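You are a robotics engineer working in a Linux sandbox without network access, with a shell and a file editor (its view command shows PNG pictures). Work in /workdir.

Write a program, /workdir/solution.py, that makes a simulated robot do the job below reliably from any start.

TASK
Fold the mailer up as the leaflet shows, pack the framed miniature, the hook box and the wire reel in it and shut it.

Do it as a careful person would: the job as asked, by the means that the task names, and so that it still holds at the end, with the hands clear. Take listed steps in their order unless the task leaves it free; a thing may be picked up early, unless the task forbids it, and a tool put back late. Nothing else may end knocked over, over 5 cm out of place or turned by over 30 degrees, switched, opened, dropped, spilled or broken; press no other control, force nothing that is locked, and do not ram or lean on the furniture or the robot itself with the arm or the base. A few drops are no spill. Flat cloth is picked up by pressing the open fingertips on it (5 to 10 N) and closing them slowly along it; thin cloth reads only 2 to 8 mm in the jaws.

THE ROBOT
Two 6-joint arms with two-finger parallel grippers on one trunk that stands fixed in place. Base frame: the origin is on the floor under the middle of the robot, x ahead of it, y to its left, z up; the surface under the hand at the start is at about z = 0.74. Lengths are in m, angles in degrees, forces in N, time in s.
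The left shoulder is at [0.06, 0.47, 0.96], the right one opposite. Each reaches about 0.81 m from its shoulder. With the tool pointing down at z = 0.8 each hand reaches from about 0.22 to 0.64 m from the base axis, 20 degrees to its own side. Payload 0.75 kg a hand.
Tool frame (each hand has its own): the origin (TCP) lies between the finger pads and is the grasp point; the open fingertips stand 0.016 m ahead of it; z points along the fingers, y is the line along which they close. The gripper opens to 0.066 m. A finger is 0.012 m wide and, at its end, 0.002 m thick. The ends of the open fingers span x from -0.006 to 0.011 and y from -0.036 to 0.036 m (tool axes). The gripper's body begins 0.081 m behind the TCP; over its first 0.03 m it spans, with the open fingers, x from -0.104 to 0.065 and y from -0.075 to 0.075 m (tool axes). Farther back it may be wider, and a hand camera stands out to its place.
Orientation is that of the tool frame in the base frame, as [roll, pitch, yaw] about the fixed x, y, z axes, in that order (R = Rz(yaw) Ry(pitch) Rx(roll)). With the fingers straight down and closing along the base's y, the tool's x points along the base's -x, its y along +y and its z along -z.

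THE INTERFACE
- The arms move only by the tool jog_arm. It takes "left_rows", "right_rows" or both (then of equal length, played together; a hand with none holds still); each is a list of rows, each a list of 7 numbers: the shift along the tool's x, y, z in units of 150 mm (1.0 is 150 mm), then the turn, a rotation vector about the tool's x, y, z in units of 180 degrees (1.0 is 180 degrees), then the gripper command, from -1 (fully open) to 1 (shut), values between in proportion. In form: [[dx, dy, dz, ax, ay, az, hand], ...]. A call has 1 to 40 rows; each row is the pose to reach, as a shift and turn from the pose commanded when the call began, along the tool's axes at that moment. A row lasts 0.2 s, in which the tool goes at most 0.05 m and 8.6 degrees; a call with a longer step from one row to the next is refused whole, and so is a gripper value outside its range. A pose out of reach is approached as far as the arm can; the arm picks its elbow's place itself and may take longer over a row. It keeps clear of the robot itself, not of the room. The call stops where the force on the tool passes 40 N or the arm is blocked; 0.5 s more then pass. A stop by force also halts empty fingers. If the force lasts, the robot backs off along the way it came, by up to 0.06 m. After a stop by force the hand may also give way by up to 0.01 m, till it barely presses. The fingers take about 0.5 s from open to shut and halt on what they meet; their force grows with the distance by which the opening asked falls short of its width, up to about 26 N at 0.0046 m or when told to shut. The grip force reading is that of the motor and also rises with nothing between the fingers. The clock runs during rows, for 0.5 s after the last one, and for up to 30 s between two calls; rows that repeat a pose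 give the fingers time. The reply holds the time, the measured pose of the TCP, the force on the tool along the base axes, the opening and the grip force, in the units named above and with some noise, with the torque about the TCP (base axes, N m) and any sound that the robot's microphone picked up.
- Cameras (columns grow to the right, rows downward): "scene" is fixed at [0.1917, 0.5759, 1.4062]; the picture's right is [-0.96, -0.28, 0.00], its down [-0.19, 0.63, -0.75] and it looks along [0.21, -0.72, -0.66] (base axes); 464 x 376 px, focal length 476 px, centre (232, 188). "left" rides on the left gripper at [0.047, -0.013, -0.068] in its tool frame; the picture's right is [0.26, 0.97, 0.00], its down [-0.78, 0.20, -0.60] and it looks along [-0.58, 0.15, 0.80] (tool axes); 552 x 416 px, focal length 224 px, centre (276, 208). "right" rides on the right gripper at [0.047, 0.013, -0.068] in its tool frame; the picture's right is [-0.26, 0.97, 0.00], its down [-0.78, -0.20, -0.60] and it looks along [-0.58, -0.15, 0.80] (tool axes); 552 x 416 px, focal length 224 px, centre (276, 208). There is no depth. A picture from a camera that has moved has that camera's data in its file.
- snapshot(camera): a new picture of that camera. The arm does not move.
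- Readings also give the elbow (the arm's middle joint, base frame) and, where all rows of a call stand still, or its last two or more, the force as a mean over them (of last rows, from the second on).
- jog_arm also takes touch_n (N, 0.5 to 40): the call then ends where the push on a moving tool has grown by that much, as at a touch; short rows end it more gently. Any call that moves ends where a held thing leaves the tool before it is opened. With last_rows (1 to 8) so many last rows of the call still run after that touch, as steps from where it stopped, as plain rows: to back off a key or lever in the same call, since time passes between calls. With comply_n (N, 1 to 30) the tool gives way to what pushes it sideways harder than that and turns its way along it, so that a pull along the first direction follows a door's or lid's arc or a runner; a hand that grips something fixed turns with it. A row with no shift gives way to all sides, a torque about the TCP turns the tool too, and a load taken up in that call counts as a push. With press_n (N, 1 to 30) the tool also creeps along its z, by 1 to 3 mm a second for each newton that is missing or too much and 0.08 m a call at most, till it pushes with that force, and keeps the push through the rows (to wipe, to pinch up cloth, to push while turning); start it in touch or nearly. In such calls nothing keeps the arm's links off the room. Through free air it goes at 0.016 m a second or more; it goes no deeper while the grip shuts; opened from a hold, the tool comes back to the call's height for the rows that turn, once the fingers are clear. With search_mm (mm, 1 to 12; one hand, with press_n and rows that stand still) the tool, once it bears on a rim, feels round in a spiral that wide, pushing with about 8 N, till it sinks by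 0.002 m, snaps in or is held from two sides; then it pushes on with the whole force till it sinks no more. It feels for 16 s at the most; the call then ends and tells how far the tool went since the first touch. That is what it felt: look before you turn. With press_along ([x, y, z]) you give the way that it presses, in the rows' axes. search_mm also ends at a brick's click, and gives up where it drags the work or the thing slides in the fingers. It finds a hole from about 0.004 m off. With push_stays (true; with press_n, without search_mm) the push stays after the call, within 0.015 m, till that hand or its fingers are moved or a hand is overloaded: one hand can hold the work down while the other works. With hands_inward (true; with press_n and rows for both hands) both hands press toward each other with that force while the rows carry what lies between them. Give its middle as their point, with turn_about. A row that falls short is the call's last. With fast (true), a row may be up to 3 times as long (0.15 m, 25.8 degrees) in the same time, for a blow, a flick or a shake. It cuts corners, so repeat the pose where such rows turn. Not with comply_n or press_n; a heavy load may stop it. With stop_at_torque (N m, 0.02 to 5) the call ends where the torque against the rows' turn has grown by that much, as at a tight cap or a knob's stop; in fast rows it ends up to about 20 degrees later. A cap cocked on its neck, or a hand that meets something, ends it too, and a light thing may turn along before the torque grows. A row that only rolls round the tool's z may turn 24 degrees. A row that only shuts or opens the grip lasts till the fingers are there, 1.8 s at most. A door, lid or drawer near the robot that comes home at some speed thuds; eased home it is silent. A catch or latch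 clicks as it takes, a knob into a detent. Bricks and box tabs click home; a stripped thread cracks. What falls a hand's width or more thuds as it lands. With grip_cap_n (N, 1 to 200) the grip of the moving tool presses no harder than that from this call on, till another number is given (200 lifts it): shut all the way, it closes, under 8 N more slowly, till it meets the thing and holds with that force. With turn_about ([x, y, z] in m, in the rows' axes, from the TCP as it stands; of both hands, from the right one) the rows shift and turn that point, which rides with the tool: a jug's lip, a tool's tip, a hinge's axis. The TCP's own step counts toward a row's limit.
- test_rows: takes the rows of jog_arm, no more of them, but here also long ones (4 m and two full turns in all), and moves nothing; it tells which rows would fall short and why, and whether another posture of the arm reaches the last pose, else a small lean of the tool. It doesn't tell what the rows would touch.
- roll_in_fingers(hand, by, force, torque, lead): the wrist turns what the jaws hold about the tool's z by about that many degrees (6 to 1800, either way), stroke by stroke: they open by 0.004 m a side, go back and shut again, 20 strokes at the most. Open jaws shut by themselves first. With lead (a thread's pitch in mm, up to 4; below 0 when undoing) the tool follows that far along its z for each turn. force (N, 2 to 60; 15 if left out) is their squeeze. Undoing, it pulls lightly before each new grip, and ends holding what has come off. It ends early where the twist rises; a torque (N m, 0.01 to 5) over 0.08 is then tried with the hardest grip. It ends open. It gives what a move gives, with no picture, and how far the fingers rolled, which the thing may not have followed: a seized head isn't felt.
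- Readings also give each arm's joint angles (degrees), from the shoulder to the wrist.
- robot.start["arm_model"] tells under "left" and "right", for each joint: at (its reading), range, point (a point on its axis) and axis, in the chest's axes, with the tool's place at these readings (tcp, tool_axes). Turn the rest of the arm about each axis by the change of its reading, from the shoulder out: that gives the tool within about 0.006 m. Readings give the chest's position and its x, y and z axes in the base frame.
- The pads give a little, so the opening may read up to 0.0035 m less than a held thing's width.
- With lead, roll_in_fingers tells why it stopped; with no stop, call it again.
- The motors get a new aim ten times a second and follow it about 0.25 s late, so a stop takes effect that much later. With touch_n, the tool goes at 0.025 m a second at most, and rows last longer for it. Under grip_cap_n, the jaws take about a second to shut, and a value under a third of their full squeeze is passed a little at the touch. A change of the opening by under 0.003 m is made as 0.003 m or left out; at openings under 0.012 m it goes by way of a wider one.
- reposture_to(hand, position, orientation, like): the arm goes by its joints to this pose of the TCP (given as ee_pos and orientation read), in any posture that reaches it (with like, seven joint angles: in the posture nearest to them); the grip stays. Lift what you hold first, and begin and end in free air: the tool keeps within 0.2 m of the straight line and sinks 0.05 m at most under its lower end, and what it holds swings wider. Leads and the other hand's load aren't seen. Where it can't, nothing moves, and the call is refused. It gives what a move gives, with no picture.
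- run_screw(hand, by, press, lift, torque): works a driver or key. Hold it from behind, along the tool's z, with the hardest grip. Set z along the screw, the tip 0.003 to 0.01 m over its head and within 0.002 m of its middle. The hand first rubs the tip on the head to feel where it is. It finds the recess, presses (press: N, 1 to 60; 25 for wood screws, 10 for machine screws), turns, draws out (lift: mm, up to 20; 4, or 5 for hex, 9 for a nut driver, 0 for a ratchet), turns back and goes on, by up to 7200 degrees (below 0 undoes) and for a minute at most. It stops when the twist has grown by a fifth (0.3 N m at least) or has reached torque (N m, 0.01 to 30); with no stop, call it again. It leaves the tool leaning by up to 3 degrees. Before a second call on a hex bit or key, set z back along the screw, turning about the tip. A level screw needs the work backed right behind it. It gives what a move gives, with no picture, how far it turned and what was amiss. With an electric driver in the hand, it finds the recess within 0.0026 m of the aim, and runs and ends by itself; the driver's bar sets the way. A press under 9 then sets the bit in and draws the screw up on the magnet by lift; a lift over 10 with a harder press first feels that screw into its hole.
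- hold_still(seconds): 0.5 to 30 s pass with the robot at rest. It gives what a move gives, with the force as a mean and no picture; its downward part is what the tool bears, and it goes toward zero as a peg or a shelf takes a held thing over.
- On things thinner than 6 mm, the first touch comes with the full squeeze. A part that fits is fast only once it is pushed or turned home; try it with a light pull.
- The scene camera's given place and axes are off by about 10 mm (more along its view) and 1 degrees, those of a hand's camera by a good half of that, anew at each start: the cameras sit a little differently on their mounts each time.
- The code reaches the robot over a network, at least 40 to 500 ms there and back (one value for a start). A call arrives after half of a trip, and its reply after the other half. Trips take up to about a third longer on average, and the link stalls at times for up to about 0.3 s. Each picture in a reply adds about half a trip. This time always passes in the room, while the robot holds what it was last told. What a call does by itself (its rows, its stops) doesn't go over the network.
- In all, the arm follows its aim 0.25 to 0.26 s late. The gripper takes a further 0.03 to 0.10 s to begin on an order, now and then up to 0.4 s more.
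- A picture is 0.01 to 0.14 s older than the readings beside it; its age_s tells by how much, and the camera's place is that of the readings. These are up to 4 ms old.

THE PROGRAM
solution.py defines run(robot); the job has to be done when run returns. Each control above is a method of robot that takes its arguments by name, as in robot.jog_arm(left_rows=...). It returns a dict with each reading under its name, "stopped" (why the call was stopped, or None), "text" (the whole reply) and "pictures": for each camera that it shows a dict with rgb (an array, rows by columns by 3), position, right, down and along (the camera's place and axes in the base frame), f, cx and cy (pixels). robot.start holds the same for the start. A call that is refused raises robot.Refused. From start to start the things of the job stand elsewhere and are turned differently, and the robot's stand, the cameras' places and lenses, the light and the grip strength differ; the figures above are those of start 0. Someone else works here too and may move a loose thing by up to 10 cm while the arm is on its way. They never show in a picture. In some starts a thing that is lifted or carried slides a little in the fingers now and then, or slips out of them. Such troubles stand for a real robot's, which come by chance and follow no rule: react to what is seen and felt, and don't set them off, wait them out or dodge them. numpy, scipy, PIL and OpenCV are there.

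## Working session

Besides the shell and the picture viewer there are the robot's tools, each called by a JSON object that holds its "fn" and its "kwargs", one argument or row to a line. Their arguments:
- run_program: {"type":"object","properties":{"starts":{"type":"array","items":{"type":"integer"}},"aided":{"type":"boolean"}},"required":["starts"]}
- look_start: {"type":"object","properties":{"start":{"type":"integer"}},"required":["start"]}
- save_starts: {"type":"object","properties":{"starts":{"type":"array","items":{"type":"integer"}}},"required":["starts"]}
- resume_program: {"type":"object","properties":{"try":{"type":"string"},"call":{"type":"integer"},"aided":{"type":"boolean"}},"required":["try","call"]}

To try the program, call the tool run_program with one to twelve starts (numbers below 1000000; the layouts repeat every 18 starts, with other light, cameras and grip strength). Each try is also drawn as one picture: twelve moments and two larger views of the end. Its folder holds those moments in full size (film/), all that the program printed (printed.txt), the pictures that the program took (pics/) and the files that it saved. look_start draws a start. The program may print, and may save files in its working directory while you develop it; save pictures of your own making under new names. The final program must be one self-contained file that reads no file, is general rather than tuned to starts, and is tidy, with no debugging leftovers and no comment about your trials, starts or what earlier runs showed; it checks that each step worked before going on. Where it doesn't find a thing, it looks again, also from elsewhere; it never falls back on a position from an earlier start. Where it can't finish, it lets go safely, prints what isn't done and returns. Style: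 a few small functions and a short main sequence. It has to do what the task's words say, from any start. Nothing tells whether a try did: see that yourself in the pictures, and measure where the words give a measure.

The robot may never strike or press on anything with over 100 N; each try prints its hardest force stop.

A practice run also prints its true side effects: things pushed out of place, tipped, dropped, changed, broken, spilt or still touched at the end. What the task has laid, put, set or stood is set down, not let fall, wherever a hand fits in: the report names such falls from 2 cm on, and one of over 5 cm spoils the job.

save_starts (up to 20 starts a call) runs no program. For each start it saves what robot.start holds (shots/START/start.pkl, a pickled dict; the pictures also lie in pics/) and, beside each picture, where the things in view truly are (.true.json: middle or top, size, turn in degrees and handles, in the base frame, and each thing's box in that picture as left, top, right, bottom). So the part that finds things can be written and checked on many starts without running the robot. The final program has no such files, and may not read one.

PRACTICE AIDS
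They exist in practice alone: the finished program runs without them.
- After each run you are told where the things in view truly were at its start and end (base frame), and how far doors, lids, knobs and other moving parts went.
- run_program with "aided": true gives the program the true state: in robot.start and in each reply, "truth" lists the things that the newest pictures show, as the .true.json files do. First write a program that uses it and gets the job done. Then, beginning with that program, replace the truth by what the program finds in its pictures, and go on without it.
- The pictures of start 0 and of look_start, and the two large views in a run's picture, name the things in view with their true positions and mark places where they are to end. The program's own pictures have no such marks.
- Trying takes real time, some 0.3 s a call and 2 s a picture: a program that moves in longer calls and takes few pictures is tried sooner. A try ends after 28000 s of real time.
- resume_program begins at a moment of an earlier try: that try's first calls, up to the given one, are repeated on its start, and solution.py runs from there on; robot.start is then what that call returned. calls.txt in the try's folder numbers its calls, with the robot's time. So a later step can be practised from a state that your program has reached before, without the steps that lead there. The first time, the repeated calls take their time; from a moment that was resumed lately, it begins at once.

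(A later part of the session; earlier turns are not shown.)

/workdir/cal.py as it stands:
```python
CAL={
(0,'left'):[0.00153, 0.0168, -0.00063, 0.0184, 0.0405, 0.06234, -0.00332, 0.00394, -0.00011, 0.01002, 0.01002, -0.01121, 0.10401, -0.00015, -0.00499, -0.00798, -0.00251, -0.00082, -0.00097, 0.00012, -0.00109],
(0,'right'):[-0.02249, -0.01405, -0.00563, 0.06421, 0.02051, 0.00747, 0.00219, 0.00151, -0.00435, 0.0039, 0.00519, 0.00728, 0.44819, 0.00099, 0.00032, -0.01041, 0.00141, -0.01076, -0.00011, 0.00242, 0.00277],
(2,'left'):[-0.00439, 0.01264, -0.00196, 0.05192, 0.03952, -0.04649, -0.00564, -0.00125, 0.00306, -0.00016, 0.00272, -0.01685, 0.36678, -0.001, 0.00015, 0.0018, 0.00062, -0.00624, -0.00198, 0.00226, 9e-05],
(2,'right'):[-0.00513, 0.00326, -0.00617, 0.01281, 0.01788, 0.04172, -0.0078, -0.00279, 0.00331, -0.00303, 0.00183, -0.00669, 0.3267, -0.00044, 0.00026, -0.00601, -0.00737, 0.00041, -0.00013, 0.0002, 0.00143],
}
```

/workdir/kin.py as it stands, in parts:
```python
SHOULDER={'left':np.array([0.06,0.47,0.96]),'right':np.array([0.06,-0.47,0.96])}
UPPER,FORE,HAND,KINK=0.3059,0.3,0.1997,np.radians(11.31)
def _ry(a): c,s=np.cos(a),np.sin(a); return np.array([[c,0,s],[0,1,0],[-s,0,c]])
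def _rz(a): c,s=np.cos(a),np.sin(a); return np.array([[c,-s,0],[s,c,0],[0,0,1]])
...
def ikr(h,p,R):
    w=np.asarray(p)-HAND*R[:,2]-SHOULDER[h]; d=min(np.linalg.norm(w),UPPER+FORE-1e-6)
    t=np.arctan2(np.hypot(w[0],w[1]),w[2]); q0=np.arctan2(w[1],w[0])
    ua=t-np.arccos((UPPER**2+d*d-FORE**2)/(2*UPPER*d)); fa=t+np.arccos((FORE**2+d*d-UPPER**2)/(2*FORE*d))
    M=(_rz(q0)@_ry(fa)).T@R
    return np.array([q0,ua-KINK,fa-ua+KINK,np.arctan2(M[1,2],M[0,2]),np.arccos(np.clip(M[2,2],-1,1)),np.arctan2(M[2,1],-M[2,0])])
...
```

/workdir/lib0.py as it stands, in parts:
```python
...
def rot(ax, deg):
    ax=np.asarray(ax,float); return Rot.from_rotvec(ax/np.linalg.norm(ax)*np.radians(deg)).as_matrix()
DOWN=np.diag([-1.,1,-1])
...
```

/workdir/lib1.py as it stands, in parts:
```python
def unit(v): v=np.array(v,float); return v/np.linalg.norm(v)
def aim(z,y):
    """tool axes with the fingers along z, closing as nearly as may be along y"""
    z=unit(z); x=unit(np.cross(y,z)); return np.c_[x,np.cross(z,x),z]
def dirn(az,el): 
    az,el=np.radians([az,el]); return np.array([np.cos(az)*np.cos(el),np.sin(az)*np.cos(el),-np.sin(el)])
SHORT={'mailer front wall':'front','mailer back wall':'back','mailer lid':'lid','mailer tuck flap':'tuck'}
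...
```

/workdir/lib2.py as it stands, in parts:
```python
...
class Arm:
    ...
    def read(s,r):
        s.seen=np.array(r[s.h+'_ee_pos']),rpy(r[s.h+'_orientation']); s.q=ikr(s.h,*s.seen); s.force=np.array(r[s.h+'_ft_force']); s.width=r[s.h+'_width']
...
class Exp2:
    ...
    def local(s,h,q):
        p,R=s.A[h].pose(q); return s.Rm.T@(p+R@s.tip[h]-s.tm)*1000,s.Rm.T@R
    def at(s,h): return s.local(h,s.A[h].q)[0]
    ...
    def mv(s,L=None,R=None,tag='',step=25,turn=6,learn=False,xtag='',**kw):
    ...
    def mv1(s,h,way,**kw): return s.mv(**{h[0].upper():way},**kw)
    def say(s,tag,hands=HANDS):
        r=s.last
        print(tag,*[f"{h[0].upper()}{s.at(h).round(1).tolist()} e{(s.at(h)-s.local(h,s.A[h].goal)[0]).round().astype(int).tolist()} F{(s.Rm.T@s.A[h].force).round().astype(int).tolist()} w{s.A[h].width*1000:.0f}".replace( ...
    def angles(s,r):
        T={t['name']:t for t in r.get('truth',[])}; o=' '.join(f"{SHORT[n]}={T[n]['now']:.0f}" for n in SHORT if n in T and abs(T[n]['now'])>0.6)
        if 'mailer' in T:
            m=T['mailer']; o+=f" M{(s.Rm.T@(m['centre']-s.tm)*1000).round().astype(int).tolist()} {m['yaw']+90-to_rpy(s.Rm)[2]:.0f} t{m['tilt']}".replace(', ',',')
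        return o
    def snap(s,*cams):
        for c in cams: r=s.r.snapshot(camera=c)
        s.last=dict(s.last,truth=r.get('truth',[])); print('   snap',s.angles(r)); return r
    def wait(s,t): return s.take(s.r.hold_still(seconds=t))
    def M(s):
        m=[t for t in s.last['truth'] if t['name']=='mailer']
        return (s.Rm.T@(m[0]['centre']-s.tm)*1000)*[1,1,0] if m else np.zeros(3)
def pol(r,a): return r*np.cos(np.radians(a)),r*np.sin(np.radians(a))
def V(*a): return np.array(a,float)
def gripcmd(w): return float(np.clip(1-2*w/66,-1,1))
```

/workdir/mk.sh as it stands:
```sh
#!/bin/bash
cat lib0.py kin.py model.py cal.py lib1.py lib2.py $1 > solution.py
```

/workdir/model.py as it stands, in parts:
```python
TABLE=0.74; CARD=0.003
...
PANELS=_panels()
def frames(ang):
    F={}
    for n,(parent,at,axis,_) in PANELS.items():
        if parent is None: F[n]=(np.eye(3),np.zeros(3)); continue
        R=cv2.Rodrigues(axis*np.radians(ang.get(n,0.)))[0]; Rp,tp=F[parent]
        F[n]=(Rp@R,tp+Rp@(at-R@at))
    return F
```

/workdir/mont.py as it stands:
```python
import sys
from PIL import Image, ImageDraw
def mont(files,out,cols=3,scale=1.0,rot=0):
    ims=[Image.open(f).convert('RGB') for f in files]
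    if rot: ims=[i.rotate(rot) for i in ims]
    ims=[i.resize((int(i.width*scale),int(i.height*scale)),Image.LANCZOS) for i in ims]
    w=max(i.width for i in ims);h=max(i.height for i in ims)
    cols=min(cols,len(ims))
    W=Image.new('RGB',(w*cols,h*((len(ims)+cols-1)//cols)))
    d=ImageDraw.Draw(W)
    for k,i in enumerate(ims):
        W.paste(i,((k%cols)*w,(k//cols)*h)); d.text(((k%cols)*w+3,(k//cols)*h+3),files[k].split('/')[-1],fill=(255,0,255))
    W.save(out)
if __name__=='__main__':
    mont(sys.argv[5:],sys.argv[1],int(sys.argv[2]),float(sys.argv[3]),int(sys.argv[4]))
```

```bash
cd /workdir && cat > e11.py <<'E'
def run(robot):
    b=Exp2(robot,2,(0.348,-0.009,4.0))
    b.tip['right']=np.array([0.003,-0.033,0.016])
    HL=aim(dirn(-80,50),Y)
    b.mv(L=[((-5,10,3),HL,1,(0,0,-15))],step=5)
    b.mv(R=[(b.at('right'),None,-1)])
    b.mv(R=[((85,-135,40),DOWN)])
    P=lambda a:(85,-99-pol(36,a)[0]-1.5*np.sin(np.radians(a)),1.5+pol(36,a)[1]-1.5*np.cos(np.radians(a)))
    for A in (105,120,135,150,165):
      for dw in (0,1,3,10):
        b.mv(R=[(P(a),) for a in np.linspace(A-45,A,4)],step=12)
        if dw: b.wait(dw)
        m=b.angles(b.last)
        b.mv(R=[(P(a),) for a in np.linspace(A-15,A-75,4)],step=12)
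        print(A,dw,m,'->',b.angles(b.last))
E
./mk.sh e11.py
```

```text
(no output)
```

{"fn": "resume_program", "kwargs": {
  "try": "023_start2",
  "call": 18,
  "aided": true
}}

```text
start 2: the program ran to its end; ended at 212 s after 60 calls; force stops 0; side effects: mailer is still touched; picture: runs/025_start2/film.png
truly, at the start (base frame, m): mailer middle [0.348, -0.009, 0.741], turned -86.0 degrees; framed miniature middle [0.528, 0.241, 0.748], turned 60.0 degrees; mailer inside top [0.352, -0.008, 0.743], turned -86.0 degrees; hook box middle [0.414, -0.351, 0.748], turned -44.0 degrees; wire reel middle [0.52, -0.318, 0.748], turned -110.0 degrees; mailer right inner wall middle [0.363, -0.212, 0.741], turned to 0.0 degrees (shut 90.0, open 0.0); mailer right wall top middle [0.36, -0.178, 0.741], turned to 0.0 degrees (shut 90.0, open 0.0); mailer right outer wall middle [0.358, -0.143, 0.741], turned to -0.0 degrees (shut 90.0, open 0.0); mailer right back ear middle [0.441, -0.126, 0.741], turned to 0.0 degrees (shut 90.0, open 0.0); mailer right front ear middle [0.273, -0.138, 0.741], turned to -0.0 degrees (shut 90.0, open 0.0); mailer left outer wall middle [0.339, 0.126, 0.741], turned to -0.0 degrees (shut 90.0, open 0.0); mailer left back ear middle [0.423, 0.121, 0.741], turned to 0.0 degrees (shut 90.0, open 0.0); mailer right lid wing middle [0.525, -0.112, 0.741], turned to 0.0 degrees (shut 90.0, open 0.0); mailer left wall top middle [0.336, 0.161, 0.741], turned to 0.0 degrees (shut 90.0, open 0.0); mailer back wall middle [0.434, -0.003, 0.741], turned to -0.0 degrees (shut 90.0, open 0.0); mailer left front ear middle [0.255, 0.109, 0.741], turned to -0.0 degrees (shut 90.0, open 0.0)
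truly, at the end (base frame, m): mailer middle [0.347, -0.007, 0.741], turned -86.0 degrees; framed miniature middle [0.528, 0.241, 0.748], turned 60.0 degrees; mailer inside top [0.351, -0.007, 0.743], turned -86.0 degrees; hook box middle [0.414, -0.351, 0.748], turned -44.0 degrees; wire reel middle [0.52, -0.318, 0.748], turned -110.0 degrees; mailer right back ear middle [0.438, -0.096, 0.765], turned to 100.4 degrees (shut 90.0, open 0.0); mailer front wall middle [0.262, -0.014, 0.742], turned to 0.1 degrees (shut 90.0, open 0.0); mailer back wall middle [0.433, -0.001, 0.741], turned to 0.0 degrees (shut 90.0, open 0.0); mailer right lid wing middle [0.525, -0.109, 0.742], turned to 0.0 degrees (shut 90.0, open 0.0); mailer left outer wall middle [0.337, 0.127, 0.742], turned to 0.1 degrees (shut 90.0, open 0.0); mailer lid middle [0.516, 0.006, 0.741], turned to -0.0 degrees (shut 90.0, open 0.0); mailer right outer wall middle [0.357, -0.142, 0.742], turned to 0.0 degrees (shut 90.0, open 0.0); mailer left front ear middle [0.254, 0.11, 0.742], turned to 0.0 degrees (shut 90.0, open 0.0); mailer left back ear middle [0.422, 0.123, 0.742], turned to 0.0 degrees (shut 90.0, open 0.0); mailer right wall top middle [0.36, -0.177, 0.742], turned to -0.0 degrees (shut 90.0, open 0.0); mailer left wall top middle [0.335, 0.162, 0.742], turned to -0.0 degrees (shut 90.0, open 0.0)
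truly, parts that move: mailer right inner wall turns from 90 (shut) to 0 (open) degrees: 0 at the start, 0 to 0 on the way, -0 at the end; mailer right wall top turns from 90 (shut) to 0 (open) degrees: 0 at the start, 0 to 0 on the way, -0 at the end; mailer right outer wall turns from 90 (shut) to 0 (open) degrees: -0 at the start, -0 to -0 on the way, 0 at the end; mailer right back ear turns from 90 (shut) to 0 (open) degrees: 0 at the start, 0 to 168.3 on the way, 100.4 at the end; mailer right front ear turns from 90 (shut) to 0 (open) degrees: -0 at the start, -0 to -0 on the way, -0 at the end; mailer left outer wall turns from 90 (shut) to 0 (open) degrees: -0 at the start, -0 to 0.2 on the way, 0.1 at the end; mailer left back ear turns from 90 (shut) to 0 (open) degrees: 0 at the start, 0 to 0 on the way, 0 at the end; mailer right lid wing turns from 90 (shut) to 0 (open) degrees: 0 at the start, 0 to 0 on the way, 0 at the end
105 0 bearR=97 M[0,1,1] 0 t0 -> bearR=62 M[0,1,1] 0 t0
105 1 bearR=98 M[0,1,1] 0 t0 -> bearR=62 M[0,1,1] 0 t0
105 3 bearR=99 M[0,1,1] 0 t0 -> bearR=62 M[0,1,1] 0 t0
105 10 bearR=102 M[0,1,1] 0 t0 -> bearR=62 M[0,1,1] 0 t0
120 0 bearR=113 M[0,1,1] 0 t0 -> bearR=62 M[0,1,1] 0 t0
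120 1 bearR=114 M[0,1,1] 0 t0 -> bearR=62 M[0,1,1] 0 t0
120 3 bearR=114 M[0,2,1] 0 t0 -> bearR=62 M[0,2,1] 0 t0
120 10 bearR=115 M[0,2,1] 0 t0 -> bearR=62 M[0,2,1] 0 t0
135 0 bearR=130 M[0,2,1] 0 t0 -> bearR=68 M[0,2,1] 0 t0
135 1 bearR=130 M[0,2,1] 0 t0 -> bearR=74 M[0,2,1] 0 t0
135 3 bearR=131 M[0,2,1] 0 t0 -> bearR=77 M[0,2,1] 0 t0
135 10 bearR=131 M[0,2,1] 0 t0 -> bearR=78 M[-1,2,1] 0 t0
150 0 bearR=146 M[-1,2,1] 0 t0 -> bearR=81 M[-1,2,1] 0 t0
150 1 bearR=147 M[-1,2,1] 0 t0 -> bearR=85 M[-1,2,1] 0 t0
150 3 bearR=147 M[-1,2,1] 0 t0 -> bearR=87 M[-1,2,1] 0 t0
150 10 bearR=148 M[-1,2,1] 0 t0 -> bearR=88 M[-1,2,1] 0 t0
165 0 bearR=164 M[-1,2,1] 0 t0 -> bearR=92 M[-1,2,1] 0 t0
165 1 bearR=165 M[-1,2,1] 0 t0 -> bearR=96 M[-1,2,1] 0 t0
165 3 bearR=168 M[-1,2,1] 0 t0 -> bearR=100 M[-1,2,1] 0 t0
165 10 bearR=166 M[-1,2,1] 0 t0 -> bearR=100 M[-1,2,1] 0 t0
```

```bash
cd /workdir && python3 -c "
from PIL import Image
for f in ['runs/023_start2/film.png','runs/023_start2/film/06_40s.png']: print(Image.open(f).size)"
```

```text
(1280, 1000)
(640, 400)
```

View /workdir/runs/023_start2/film.png

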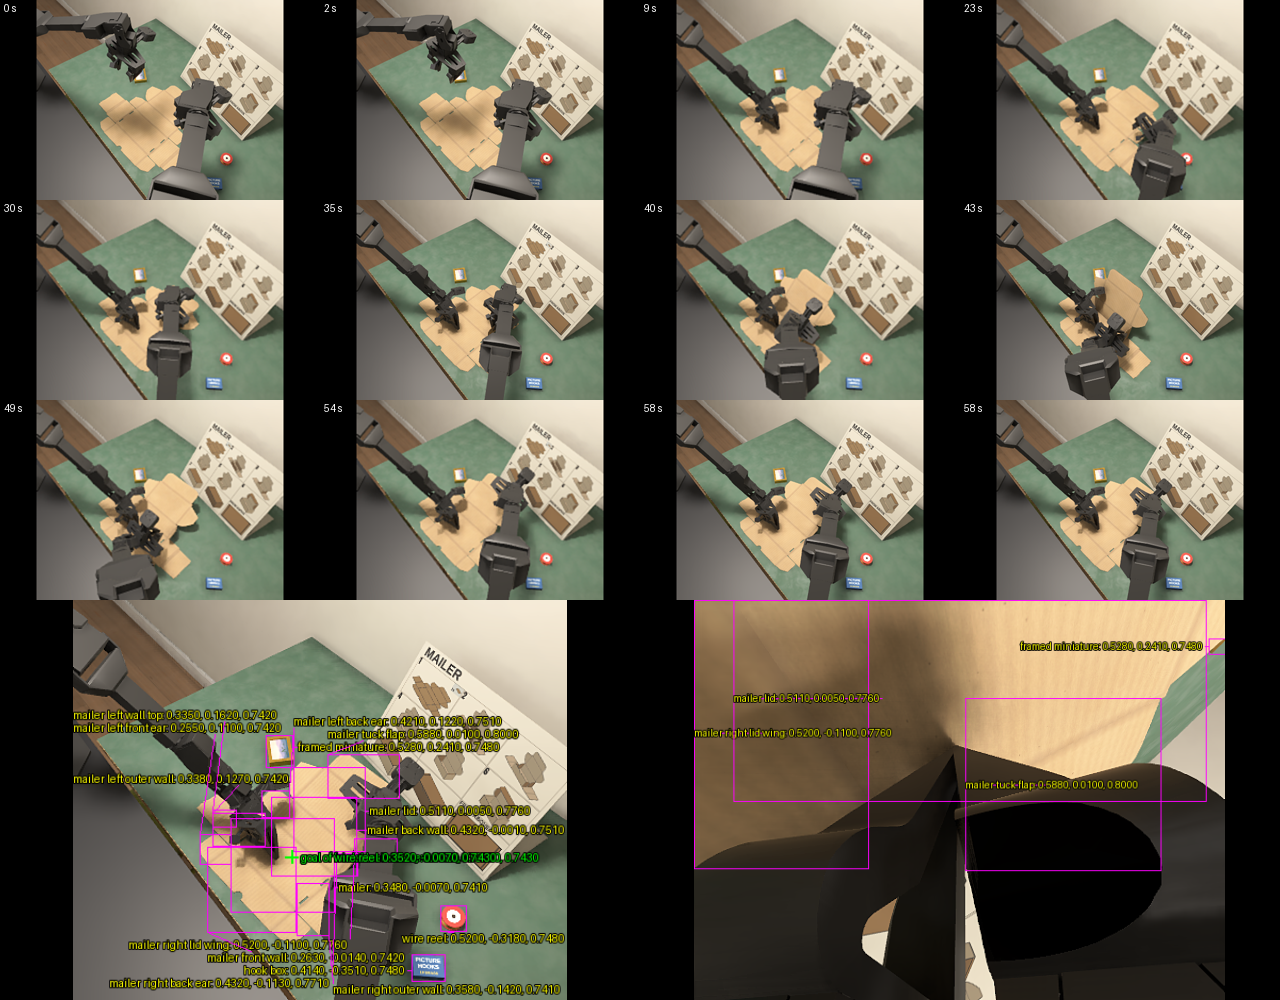

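```bash
cd /workdir && python3 -c "
from PIL import Image
fs=['runs/023_start2/film/00_0s.png','runs/023_start2/film/03_23s.png','runs/023_start2/film/06_40s.png','runs/023_start2/film/09_54s.png']
bx=[(180,20,340,180),(280,190,440,350),(230,170,390,330),(320,110,480,270)]
o=Image.new('RGB',(1120,1120))
for i,(f,b) in enumerate(zip(fs,bx)): o.paste(Image.open(f).convert('RGB').crop(b).resize((560,560),Image.LANCZOS).point(lambda v:int(255*(v/255)**0.6)),(i%2*560,i//2*560))
o.resize((900,900)).save('v/a.png')"
```

```text
(no output)
```

View /workdir/v/a.png

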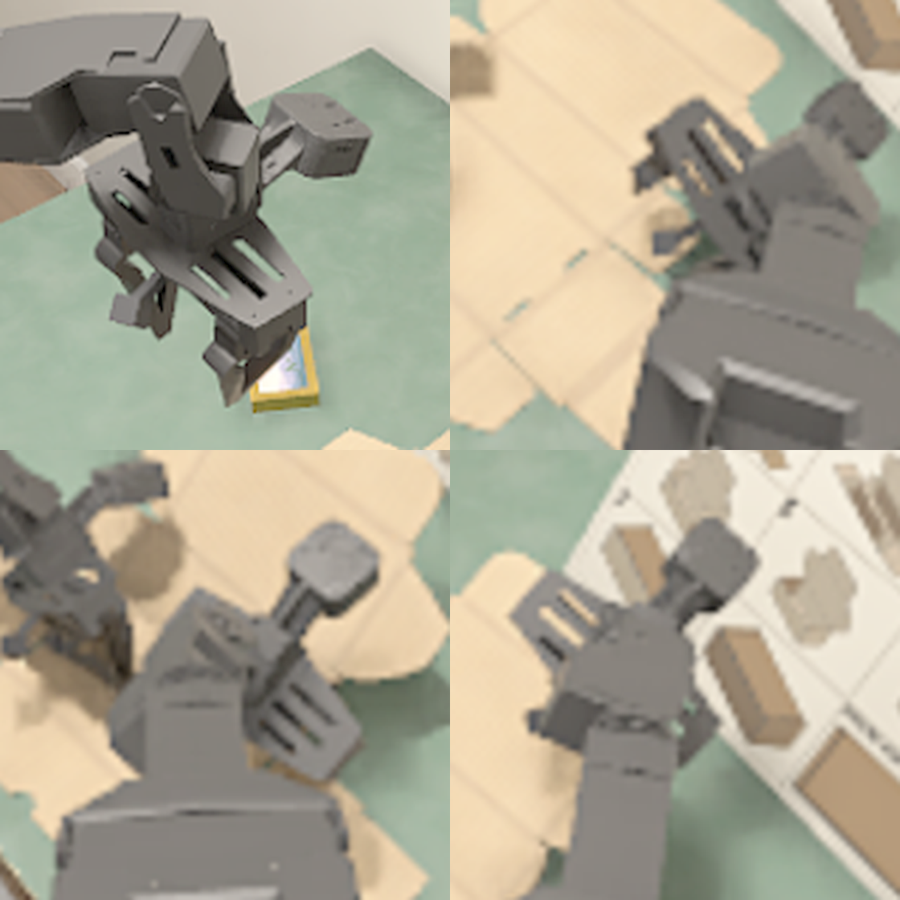

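```bash
cd /workdir && cat > e12.py <<'E'
def run(robot):
    b=Exp2(robot,2,(0.348,-0.009,4.0))
    out=[]
    Rtc=np.array([[-.2569,-.7757,-.5765],[.9664,-.2058,-.1538],[.0007,-.5966,.8025]]); pc=np.array([47.8,13,-67.3-16])-[3,0,0]
    Rc=np.c_[X,-Z,Y]; Rr=Rc@Rtc.T
    if Rr[2,2]>0: Rc=np.c_[-X,Z,Y]; Rr=Rc@Rtc.T
    b.mv(L=[((0,150,120),DOWN,1)],R=[(V(0,-110,220)-Rr@pc,Rr,-1)])
    for yaw,g in ((0,1),(90,1),(90,-1),(-90,-1),(180,1)):
        b.mv(L=[((0,150,120),rot(Z,yaw*0.5)@DOWN,g),((0,150,120),rot(Z,yaw)@DOWN,g)]); b.wait(1)
        r=robot.snapshot(camera='right')
        pr,R_=b.local('right',b.A['right'].q)
        out.append((r['pictures']['right']['rgb'],pr+R_@pc,R_@Rtc,b.local('left',b.A['left'].q)))
    pickle.dump(out,open('hand.pkl','wb'))
E
./mk.sh e12.py
```

```text
(no output)
```

{"fn": "run_program", "kwargs": {
  "starts": [2],
  "aided": true
}}

```text
start 2: the program ran to its end; ended at 44 s after 19 calls; force stops 0; side effects: none; picture: runs/026_start2/film.png
truly, at the start (base frame, m): mailer middle [0.348, -0.009, 0.741], turned -86.0 degrees; framed miniature middle [0.528, 0.241, 0.748], turned 60.0 degrees; mailer inside top [0.352, -0.008, 0.743], turned -86.0 degrees; hook box middle [0.414, -0.351, 0.748], turned -44.0 degrees; wire reel middle [0.52, -0.318, 0.748], turned -110.0 degrees; mailer right inner wall middle [0.363, -0.212, 0.741], turned to 0.0 degrees (shut 90.0, open 0.0); mailer right wall top middle [0.36, -0.178, 0.741], turned to 0.0 degrees (shut 90.0, open 0.0); mailer right outer wall middle [0.358, -0.143, 0.741], turned to -0.0 degrees (shut 90.0, open 0.0); mailer right back ear middle [0.441, -0.126, 0.741], turned to 0.0 degrees (shut 90.0, open 0.0); mailer right front ear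 middle [0.273, -0.138, 0.741], turned to -0.0 degrees (shut 90.0, open 0.0); mailer left outer wall middle [0.339, 0.126, 0.741], turned to -0.0 degrees (shut 90.0, open 0.0); mailer left back ear middle [0.423, 0.121, 0.741], turned to 0.0 degrees (shut 90.0, open 0.0); mailer right lid wing middle [0.525, -0.112, 0.741], turned to 0.0 degrees (shut 90.0, open 0.0); mailer left wall top middle [0.336, 0.161, 0.741], turned to 0.0 degrees (shut 90.0, open 0.0); mailer back wall middle [0.434, -0.003, 0.741], turned to -0.0 degrees (shut 90.0, open 0.0); mailer left front ear middle [0.255, 0.109, 0.741], turned to -0.0 degrees (shut 90.0, open 0.0)
truly, at the end (base frame, m): mailer middle [0.348, -0.009, 0.741], turned -86.0 degrees; framed miniature middle [0.528, 0.241, 0.748], turned 60.0 degrees; mailer inside top [0.352, -0.008, 0.743], turned -86.0 degrees; hook box middle [0.414, -0.351, 0.748], turned -44.0 degrees; wire reel middle [0.52, -0.318, 0.748], turned -110.0 degrees; mailer left outer wall middle [0.339, 0.126, 0.741], turned to -0.0 degrees (shut 90.0, open 0.0); mailer left wall top middle [0.336, 0.161, 0.741], turned to 0.0 degrees (shut 90.0, open 0.0); mailer left inner wall middle [0.334, 0.195, 0.741], turned to 0.0 degrees (shut 90.0, open 0.0); mailer left front ear middle [0.255, 0.109, 0.741], turned to -0.0 degrees (shut 90.0, open 0.0); mailer left back ear middle [0.423, 0.121, 0.741], turned to 0.0 degrees (shut 90.0, open 0.0); mailer front wall middle [0.263, -0.015, 0.741], turned to 0.0 degrees (shut 90.0, open 0.0); mailer left lid wing middle [0.509, 0.118, 0.741], turned to 0.0 degrees (shut 90.0, open 0.0); mailer back wall middle [0.434, -0.003, 0.741], turned to -0.0 degrees (shut 90.0, open 0.0); mailer right outer wall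 middle [0.358, -0.143, 0.741], turned to -0.0 degrees (shut 90.0, open 0.0); mailer right back ear middle [0.441, -0.126, 0.741], turned to 0.0 degrees (shut 90.0, open 0.0); mailer right front ear middle [0.273, -0.138, 0.741], turned to -0.0 degrees (shut 90.0, open 0.0)
truly, parts that move: mailer right inner wall turns from 90 (shut) to 0 (open) degrees: 0 at the start, 0 to 0 on the way, 0 at the end; mailer right wall top turns from 90 (shut) to 0 (open) degrees: 0 at the start, 0 to 0 on the way, 0 at the end; mailer right outer wall turns from 90 (shut) to 0 (open) degrees: -0 at the start, -0 to -0 on the way, -0 at the end; mailer right back ear turns from 90 (shut) to 0 (open) degrees: 0 at the start, 0 to 0 on the way, 0 at the end; mailer right front ear turns from 90 (shut) to 0 (open) degrees: -0 at the start, -0 to -0 on the way, -0 at the end; mailer left outer wall turns from 90 (shut) to 0 (open) degrees: -0 at the start, -0 to -0 on the way, -0 at the end; mailer left back ear turns from 90 (shut) to 0 (open) degrees: 0 at the start, 0 to 0 on the way, 0 at the end; mailer right lid wing turns from 90 (shut) to 0 (open) degrees: 0 at the start, 0 to 0 on the way, 0 at the end
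LIMIT left [-50.  20.  98.  -3.  59. 171.]
['left hand out of reach, approached as far as the arm can: row 24 (row 24: joint 6 at its end (1 is at the shoulder); short by 0.003 m and 6.0 degrees)']
```

```bash
cd /workdir && cat > an5.py <<'E'
import pickle,numpy as np,cv2
out=pickle.load(open('runs/026_start2/hand.pkl','rb'))
tiles=[]
for k,(im,pc,Rc,(pl,Rl)) in enumerate(out[:4]):
    ax=0 if k==0 else 1
    u,d=np.meshgrid(np.arange(-130,130,0.6),np.arange(250,-10,-0.6))
    P=pl+Rl[:,0]*(-3)+u[...,None]*Rl[:,ax]-d[...,None]*Rl[:,2]
    c=(P-pc)@Rc
    t=cv2.remap(im,(276+224*c[...,0]/c[...,2]).astype('f4'),(208+224*c[...,1]/c[...,2]).astype('f4'),cv2.INTER_CUBIC)
    t=(255*(t/255.)**0.55).astype('u1')
    for v in range(-120,130,20):
        x=int((v+130)/0.6); t[::4,x]=(255,0,0); cv2.putText(t,str(v),(x-10,430),0,0.3,(255,255,0))
    for v in range(0,250,20):
        y=int((250-v)/0.6); t[y,::4]=(255,0,0); cv2.putText(t,str(v),(0,y),0,0.3,(255,255,0))
    tiles.append(t)
cv2.imwrite('v/a.png',np.vstack([np.hstack(tiles[:2]),np.hstack(tiles[2:])])[...,::-1])
E
python3 an5.py
```

```text
(no output)
```

View /workdir/v/a.png

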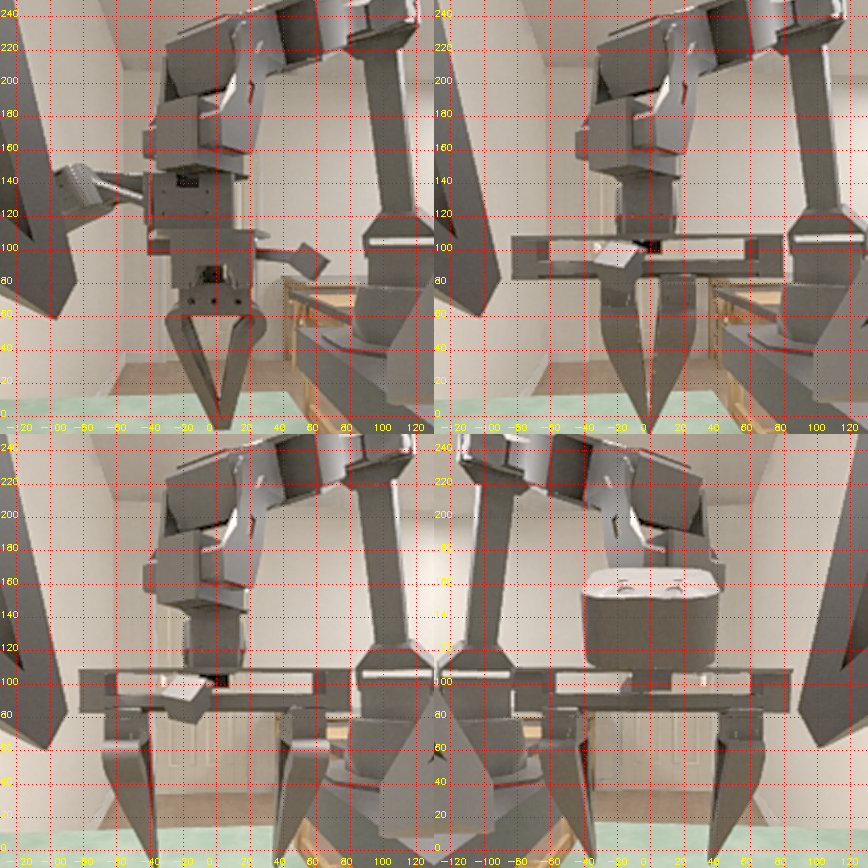

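```bash
cd /workdir && cat > clr.py <<'E'
"""offline clearance checks; mailer frame, mm"""
import numpy as np, cv2
for f in ('lib0.py','kin.py','model.py'): exec(open(f).read())
exec(open('lib1.py').read().split('class Exp')[0])
from scipy.spatial import cKDTree
from functools import lru_cache
LAY=[(.347,-.091,-1),(.355,-.106,-20),(.348,-.009,4),(.351,-.139,3),(.361,-.108,20),(.289,-.073,11),(.343,-.057,-28),(.305,-.096,19),(.345,-.097,18),(.323,-.084,3),(.311,-.074,-22),(.376,.04,-10),(.364,.034,-5),(.373,-.07,-22),(.412,-.097,-39),(.335,-.147,3),(.339,-.097,10),(.344,-.122,1)]
def V(*a): return np.array(a,float)
def pol(r,a): return r*np.cos(np.radians(a)),r*np.sin(np.radians(a))
def loft(secs,st=4.):
    P=[]
    for (d0,*a),(d1,*b) in zip(secs,secs[1:]):
        for t in np.linspace(0,1,int(np.ceil((d1-d0)/st))+1):
            x0,x1,y0,y1=np.array(a)*(1-t)+np.array(b)*t; d=d0+(d1-d0)*t
            xs=np.linspace(x0,x1,int(abs(x1-x0)/st)+2); ys=np.linspace(y0,y1,int(abs(y1-y0)/st)+2)
            for i,x in enumerate(xs):
                for j,y in enumerate(ys):
                    if t in (0,1) or i in (0,len(xs)-1) or j in (0,len(ys)-1): P.append((x,y,16-d))
    return np.array(P)
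@lru_cache(None)
def hand(h,w):
    H={}; w=w/2
    for n,s in (('f+',1),('f-',-1)):
        P=loft([(0,-2,8,w,w+2),(30,-15,19,w+1,w+19),(58,-28,29,w+4,w+29),(65,-23,23,w+4,w+29),(85,-23,23,w+6,w+30)],3.)*[1,s,1]
        H['tip'+n[1]]=P[P[:,2]>6]; H[n]=P[P[:,2]<=6]
    c=-13 if h=='left' else 13
    H['rail']=loft([(85,-25,25,-76,76),(109,-25,25,-76,76)]); H['cam']=loft([(82,40,68,c-11,c+11),(105,25,68,c-11,c+11)])
    H['motor']=loft([(109,-43,20,-22,22),(150,-43,20,-24,24),(235,-40,35,-38,38)],6.); H['brk']=loft([(112,-104,-43,-22,22),(152,-104,-43,-22,22)],5.)
    return H
def pts(h,p,R,w,tip=(3,0,16),lay=None):
    o=np.array(p,float)-R@np.array(tip,float); H={n:P@R.T+o for n,P in hand(h,round(w)).items()}
    if lay is not None:
        Rm,tm=rot(Z,lay[2]),V(lay[0],lay[1],TABLE); q=ikr(h,Rm@o/1000+tm,Rm@R)
        el=Rm.T@(SHOULDER[h]+UPPER*(_rz(q[0])@_ry(q[1]+KINK))[:,2]-tm)*1000; wr=o-R[:,2]*199.7
        a=unit(el-wr); u=unit(np.cross(a,Z+.01)); v=np.cross(a,u)
        H['fore']=np.array([wr+(el-wr)*t+33*(np.cos(f)*u+np.sin(f)*v) for t in np.linspace(0,1,30) for f in np.linspace(0,6.28,16)])
    return H
def joints(h,p,R,lay,tip=(3,0,16)):
    Rm,tm=rot(Z,lay[2]),V(lay[0],lay[1],TABLE); o=np.array(p,float)-R@np.array(tip,float)
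    return np.degrees(ikr(h,Rm@o/1000+tm,Rm@R))
def jmargin(q): return min(70-q[1],(q[2]-12)/2,126-q[4],q[4]-5,175-abs(q[5]),175-abs(q[3]))
def pdist(P,name,F):
    R,t=F[name]; L=(P-[0,0,1.5]-t*1000)@R; Q=PANELS[name][3][:,:2]*1000; E=np.roll(Q,-1,0)-Q
    D=L[:,None,:2]-Q; s=np.clip((D*E).sum(2)/(E*E).sum(1),0,1); de=np.linalg.norm(D-s[...,None]*E,axis=2).min(1)
    ins=((E[:,0]*D[...,1]-E[:,1]*D[...,0])>=-8*np.linalg.norm(E,axis=1)*(name[:4]=='wing')*0).all(1)
    return np.hypot(np.where(ins,0,de),np.maximum(abs(L[:,2])-1.5,0))
def clear(H,ang,skip=(),other=None,notip=False):
    F=frames(ang); out=[]
    for n,P in H.items():
        if notip and n[:3]=='tip': continue
        if n[:3]!='tip': out.append((P[:,2].min(),n,'table'))
        for m in PANELS:
            if m in skip or (n[:3],m) in skip: continue
            out.append((pdist(P,m,F).min(),n,m))
        if other is not None:
            for k,Q in other.items(): out.append((cKDTree(Q).query(P[::2],distance_upper_bound=80)[0].min(),n,'other '+k))
    return sorted(out)
def show(o,k=3): return '; '.join(f'{a}-{b} {d:.0f}' for d,a,b in o[:k])
def draw(Hs,ang,fn='v/a.png',sc=1.1,views=((0,1),(1,2),(0,2))):
    F=frames(ang); T=[]
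    for a,b in views:
        im=np.full((480,420,3),255,'u1'); f=lambda P:np.int32(np.c_[210+P[:,a]*sc*(-1 if a==1 else 1),(240 if b==1 else 440)-P[:,b]*sc])
        for H,c in zip(Hs,((200,120,0),(0,0,220),(0,150,0),(150,0,150))):
            for P in H.values(): cv2.polylines(im,[cv2.convexHull(f(P))],True,c,1,cv2.LINE_AA)
        for n,(R,t) in F.items(): cv2.polylines(im,[f((PANELS[n][3]@R.T+t)*1000+[0,0,1.5])],True,(0,0,0),1,cv2.LINE_AA)
        T.append(im)
    cv2.imwrite(fn,np.hstack(T))
E
cat > t1.py <<'E'
from clr import *
# hold poses for the left hand while the right raises the walls by the ears
for az,el,yy in ((-80,50,Y),(-60,50,Y),(-70,55,X),(-70,55,-X),(-60,55,X),(-60,55,-X),(-75,65,Y),(-75,65,-Y),(-75,65,X)):
    R=aim(dirn(az,el),yy); H=pts('left',(-2,10,3),R,0,lay=LAY[2])
    print(az,el,yy,joints('left',(-2,10,3),R,LAY[2]).round(),show(clear(H,dict(back=92,front=92),skip=('base',),notip=True)[2:]))
E
python3 t1.py
```

```text
-80 50 [0. 1. 0.] [-53.  41. 103. -93.  15.  34.] cam-front 0; f+-table 5; f--table 11
-60 50 [0. 1. 0.] [-59.  40. 105. 154.   5. 150.] f--front 0; rail-front 0; rail-fearL 1
-70 55 [1. 0. 0.] [-57.  40. 101. -47.   7.  71.] rail-wingL 0; f--front 2; cam-front 4
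-70 55 [-1. -0. -0.] [ -56.   40.  102.  -55.    7. -101.] rail-wingL 0; f+-front 2; brk-fearL 4
-60 55 [1. 0. 0.] [-60.  40. 101.  25.   5.  -3.] f--front 0; rail-front 0; rail-lid 2
-60 55 [-1. -0. -0.] [-59.  39. 102.  29.   4. 173.] rail-front 0; motor-front 1; motor-fearL 1
-75 65 [0. 1. 0.] [-56.  42.  92. -16.  23. -45.] cam-front 9; f+-table 9; brk-tuck 11
-75 65 [-0. -1. -0.] [-57.  41.  93. -16.  23. 134.] f+-front 10; cam-back 10; f--front 12
-75 65 [1. 0. 0.] [-56.  42.  92. -16.  23.  41.] f--table 9; f--front 10; f+-table 10
```

```bash
cd /workdir && cat > ops.py <<'E'
NAME={1:'left',-1:'right'}; LR={1:'L',-1:'R'}
MID=np.array([0.003,0,0.016])
def ang(b,n):
    T={SHORT.get(t['name']):t for t in b.last.get('truth',[])}; return T[n]['now'] if n in T else np.nan
def hold(b,s,p=(-2,10),az=75,el=65,F=17,up=120):
    h=NAME[s]; b.tip[h]=MID; R=aim(dirn(-az*s,el),Y); m=b.M(); p=V(p[0],p[1]*s,3)+m
    b.mv1(h,[(p+Z*up,R,1),(p+Z*12,R)]); b.mv1(h,[(p,R),(p,R,1,(0,0,-F))],step=5)
def lift(b,s,x,yh,r,F=7,top=40,dwell=3):
    h=NAME[s]; R=aim(dirn(-90*s,75),Y); b.tip[h]=np.array([0.003,0.033*s,0.016]); m=b.M(); P=lambda y,z:m+(x,s*(yh+y),z)
    b.mv1(h,[(P(r+6,100),R,-1),(P(r+6,8),R)])
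    b.mv1(h,[(P(r+6,0),R),(P(r+5,0),R,-1,(0,0,-4)),(P(r,0),R,-1,(0,-s*F,-4))],step=3)
    b.mv1(h,[(P(*pol(r,a)),R,-1,(0,-s*pol(F,a)[0],-pol(F,a)[1])) for a in (top/4,top*5/8,top)],step=4); b.wait(dwell); b.say('lifted',[h])
    R2=aim(dirn(-90*s,58),Y); y,z=pol(r,top)
    b.mv1(h,[(P(y+6,z),R),(P(r+10,15),R2),(P(r+8,1),R2)],step=6,tag='rest')
    b.mv1(h,[(P(r-8,1),R2)],step=4)
def fold_ear(b,s,x,top=150):
    h=NAME[s]; lift(b,s,x,100,48); m=b.M()
    def P(a):
        y,z=pol(36,a); n=pol(1.5,a-90); return m+(x,s*(100+y+n[0]),1.5+z+n[1]),aim(dirn(-90*s,np.interp(a,[45,100],[58,90])-1e-3),Y)
    b.mv1(h,[P(a) for a in range(15,top+1,15)],step=8); b.wait(6); b.say('ear',[h])
    b.mv1(h,[P(a) for a in range(top-15,70,-15)]+[(P(75)[0]+Z*40,None)],step=10,tag='ear rest')
def raise_wall(b,s,e,a0,a1,t0,dwell=5):
    h=NAME[s]; b.tip[h]=np.array([0.003,0,0.008]); m=b.M()
    def P(a,up=0):
        R=rot(Y,t0-e*(a-a0))@DOWN; u,z=pol(45,a+38); return m+(e*(54+u),100*s,1.5+z)-R[:,2]*up,R
    b.mv1(h,[(*P(a0,60),gripcmd(36)),P(a0)],step=12); b.mv1(h,[(*P(a0),gripcmd(10))]); b.mv1(h,[(*P(a0),1)])
    b.mv1(h,[P(a) for a in np.linspace(a0,a1,8)[1:]],step=6); b.wait(dwell); b.say('wall',[h])
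    b.mv1(h,[P(a) for a in np.linspace(a1,a1*.68,4)[1:]],step=6)
    b.mv1(h,[(*P(a1*.68),gripcmd(30))]); b.mv1(h,[P(a1*.68,60)],tag='wall rest')
E
cat > mk.sh <<'E'
#!/bin/bash
cat lib0.py kin.py model.py cal.py lib1.py lib2.py ops.py $1 > solution.py
E
cat > e13.py <<'E'
def run(robot):
    b=Exp2(robot,2,(0.348,-0.009,4.0))
    hold(b,1); b.snap('scene','right')
    fold_ear(b,-1,-80); fold_ear(b,-1,80)
    b.snap('scene','left','right')
    raise_wall(b,-1,-1,0,50,-25); raise_wall(b,-1,-1,ang(b,'front'),91,-30)
    raise_wall(b,-1,1,0,48,15); raise_wall(b,-1,1,ang(b,'back'),91,24)
    b.snap('scene','left','right')
    lift(b,-1,0,169,65,top=35)
    b.snap('scene','left','right')
E
./mk.sh e13.py
```

```text
(no output)
```

{"fn": "run_program", "kwargs": {
  "starts": [2],
  "aided": true
}}

```text
start 2: the program ran to its end; ended at 188 s after 71 calls; force stops 0; side effects: mailer is still touched; picture: runs/027_start2/film.png
truly, at the start (base frame, m): mailer middle [0.348, -0.009, 0.741], turned -86.0 degrees; framed miniature middle [0.528, 0.241, 0.748], turned 60.0 degrees; mailer inside top [0.352, -0.008, 0.743], turned -86.0 degrees; hook box middle [0.414, -0.351, 0.748], turned -44.0 degrees; wire reel middle [0.52, -0.318, 0.748], turned -110.0 degrees; mailer right inner wall middle [0.363, -0.212, 0.741], turned to 0.0 degrees (shut 90.0, open 0.0); mailer right wall top middle [0.36, -0.178, 0.741], turned to 0.0 degrees (shut 90.0, open 0.0); mailer right outer wall middle [0.358, -0.143, 0.741], turned to -0.0 degrees (shut 90.0, open 0.0); mailer right back ear middle [0.441, -0.126, 0.741], turned to 0.0 degrees (shut 90.0, open 0.0); mailer right front ear middle [0.273, -0.138, 0.741], turned to -0.0 degrees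 (shut 90.0, open 0.0); mailer left outer wall middle [0.339, 0.126, 0.741], turned to -0.0 degrees (shut 90.0, open 0.0); mailer left back ear middle [0.423, 0.121, 0.741], turned to 0.0 degrees (shut 90.0, open 0.0); mailer right lid wing middle [0.525, -0.112, 0.741], turned to 0.0 degrees (shut 90.0, open 0.0); mailer left wall top middle [0.336, 0.161, 0.741], turned to 0.0 degrees (shut 90.0, open 0.0); mailer back wall middle [0.434, -0.003, 0.741], turned to -0.0 degrees (shut 90.0, open 0.0); mailer left front ear middle [0.255, 0.109, 0.741], turned to -0.0 degrees (shut 90.0, open 0.0)
truly, at the end (base frame, m): mailer middle [0.344, -0.009, 0.741], turned -88.0 degrees; framed miniature middle [0.528, 0.241, 0.748], turned 60.0 degrees; mailer inside top [0.348, -0.009, 0.743], turned -88.0 degrees; hook box middle [0.414, -0.351, 0.748], turned -44.0 degrees; wire reel middle [0.52, -0.318, 0.748], turned -110.0 degrees; mailer right inner wall middle [0.351, -0.213, 0.742], turned to -0.0 degrees (shut 90.0, open 0.0); mailer right wall top middle [0.35, -0.179, 0.742], turned to -0.0 degrees (shut 90.0, open 0.0); mailer front wall middle [0.269, -0.012, 0.764], turned to 46.7 degrees (shut 90.0, open 0.0); mailer back wall middle [0.424, -0.006, 0.76], turned to 35.3 degrees (shut 90.0, open 0.0); mailer right outer wall middle [0.349, -0.144, 0.742], turned to 0.0 degrees (shut 90.0, open 0.0); mailer right back ear middle [0.412, -0.109, 0.778], turned to 84.0 degrees (shut 90.0, open 0.0); mailer left outer wall middle [0.339, 0.126, 0.742], turned to 0.0 degrees (shut 90.0, open 0.0); mailer right front ear middle [0.29, -0.112, 0.78], turned to 87.1 degrees (shut 90.0, open 0.0); mailer left front ear middle [0.265, 0.112, 0.763], turned to 0.0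 degrees (shut 90.0, open 0.0); mailer left back ear middle [0.418, 0.117, 0.759], turned to 0.0 degrees (shut 90.0, open 0.0); mailer left wall top middle [0.338, 0.161, 0.742], turned to -0.0 degrees (shut 90.0, open 0.0)
truly, parts that move: mailer right inner wall turns from 90 (shut) to 0 (open) degrees: 0 at the start, 0 to 0 on the way, -0 at the end; mailer right wall top turns from 90 (shut) to 0 (open) degrees: 0 at the start, 0 to 0 on the way, -0 at the end; mailer right outer wall turns from 90 (shut) to 0 (open) degrees: -0 at the start, -0 to -0 on the way, 0 at the end; mailer right back ear turns from 90 (shut) to 0 (open) degrees: 0 at the start, 0 to 142.7 on the way, 84 at the end; mailer right front ear turns from 90 (shut) to 0 (open) degrees: -0 at the start, -0 to 148 on the way, 87.1 at the end; mailer left outer wall turns from 90 (shut) to 0 (open) degrees: -0 at the start, -0 to 0.1 on the way, 0 at the end; mailer left back ear turns from 90 (shut) to 0 (open) degrees: 0 at the start, 0 to 0 on the way, 0 at the end; mailer right lid wing turns from 90 (shut) to 0 (open) degrees: 0 at the start, 0 to 0 on the way, -0 at the end
   snap  M[0,0,1] 0 t0
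lifted R[-80.6,-137.8,29.9] e[-1,-1,-1] F[0,-6,-2] w66 fearR=37 M[0,1,1] 0 t0
rest R[-81.0,-156.9,0.3] e[-1,-1,-1] F[-3,-4,4] w66 fearR=16 M[0,1,1] 0 t0
ear R[-78.9,-68.9,20.5] e[1,0,0] F[-1,-3,2] w66 fearR=148 M[0,1,1] 0 t0
ear rest R[-79.7,-110.4,75.9] e[0,-1,0] F[-1,0,-2] w66 fearR=87 M[0,1,1] 0 t0
lifted R[81.2,-137.5,30.4] e[1,-2,0] F[0,-5,0] w66 fearR=87 bearR=36 M[0,2,1] 0 t0
rest R[82.4,-154.9,2.3] e[2,0,1] F[-2,0,2] w66 fearR=87 bearR=16 M[0,2,1] 0 t0
ear R[84.5,-71.5,22.8] e[4,-4,2] F[-6,-9,4] w66 fearR=87 bearR=143 M[0,2,1] 0 t0
ear rest R[81.1,-109.5,75.5] e[1,-1,0] F[-1,1,-3] w66 fearR=87 bearR=84 M[0,2,1] 0 t0
   snap fearR=87 bearR=84 M[0,2,1] 0 t0
["right hand out of reach, approached as far as the arm can: row 24 (row 24: the arm would meet the robot's body; short by 0.011 m and 0.0 degrees)"]
wall R[-57.5,-97.8,53.9] e[-2,0,7] F[-3,-2,-2] w2 front=42 fearR=90 bearR=84 M[0,2,1] 0 t0
wall rest R[-61.9,-97.6,112.9] e[-4,0,9] F[-1,0,-3] w30 front=21 fearR=87 bearR=84 M[0,2,1] 0 t0
wall R[-24.7,-97.9,46.3] e[1,0,10] F[0,0,3] w2 front=83 fearR=89 bearR=84 M[-1,2,1] 0 t0
wall rest R[-38.3,-97.6,114.3] e[-3,0,9] F[0,-1,-3] w30 front=47 fearR=87 bearR=84 M[-1,2,1] 0 t0
wall R[47.7,-98.0,49.6] e[-9,0,3] F[3,4,-10] w2 front=47 back=46 fearR=87 bearR=90 M[-1,2,2] 0 t0
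wall rest R[46.1,-97.6,111.0] e[-4,0,10] F[4,5,-1] w30 front=47 back=19 fearR=87 bearR=84 M[-2,1,1] -1 t0
LIMIT right [ 39.  71.  18.  13. 109.  35.]
wall R[23.0,-99.8,47.1] e[-1,-1,11] F[4,2,2] w2 front=47 back=73 lid=-6 fearR=87 bearR=88 M[-2,1,1] -1 t0
wall rest R[21.1,-98.7,111.8] e[-4,0,9] F[3,4,-2] w30 front=47 back=35 fearR=87 bearR=84 M[-4,0,1] -2 t0
   snap front=47 back=35 lid=-2 bearR=84 M[-4,0,1] -2 t0
lifted R[-11.3,-214.0,47.4] e[-7,8,10] F[-1,-1,-2] w66 front=47 back=35 lid=-2 bearR=84 M[-4,0,1] -2 t0
rest R[-6.9,-240.9,10.7] e[-3,1,10] F[-1,0,2] w66 front=47 back=35 lid=-2 bearR=84 M[-4,0,1] -2 t0
   snap front=47 back=35 fearR=87 bearR=84 M[-4,0,1] -2 t0
```

```bash
cd /workdir && python3 mont.py v/a.png 3 0.8 0 shots/5/pics/000_left.png shots/5/pics/000_right.png shots/5/pics/000_scene.png runs/027_start2/film/10*.png runs/027_start2/film/04*.png runs/027_start2/film/08*.png
```

```text
(no output)
```

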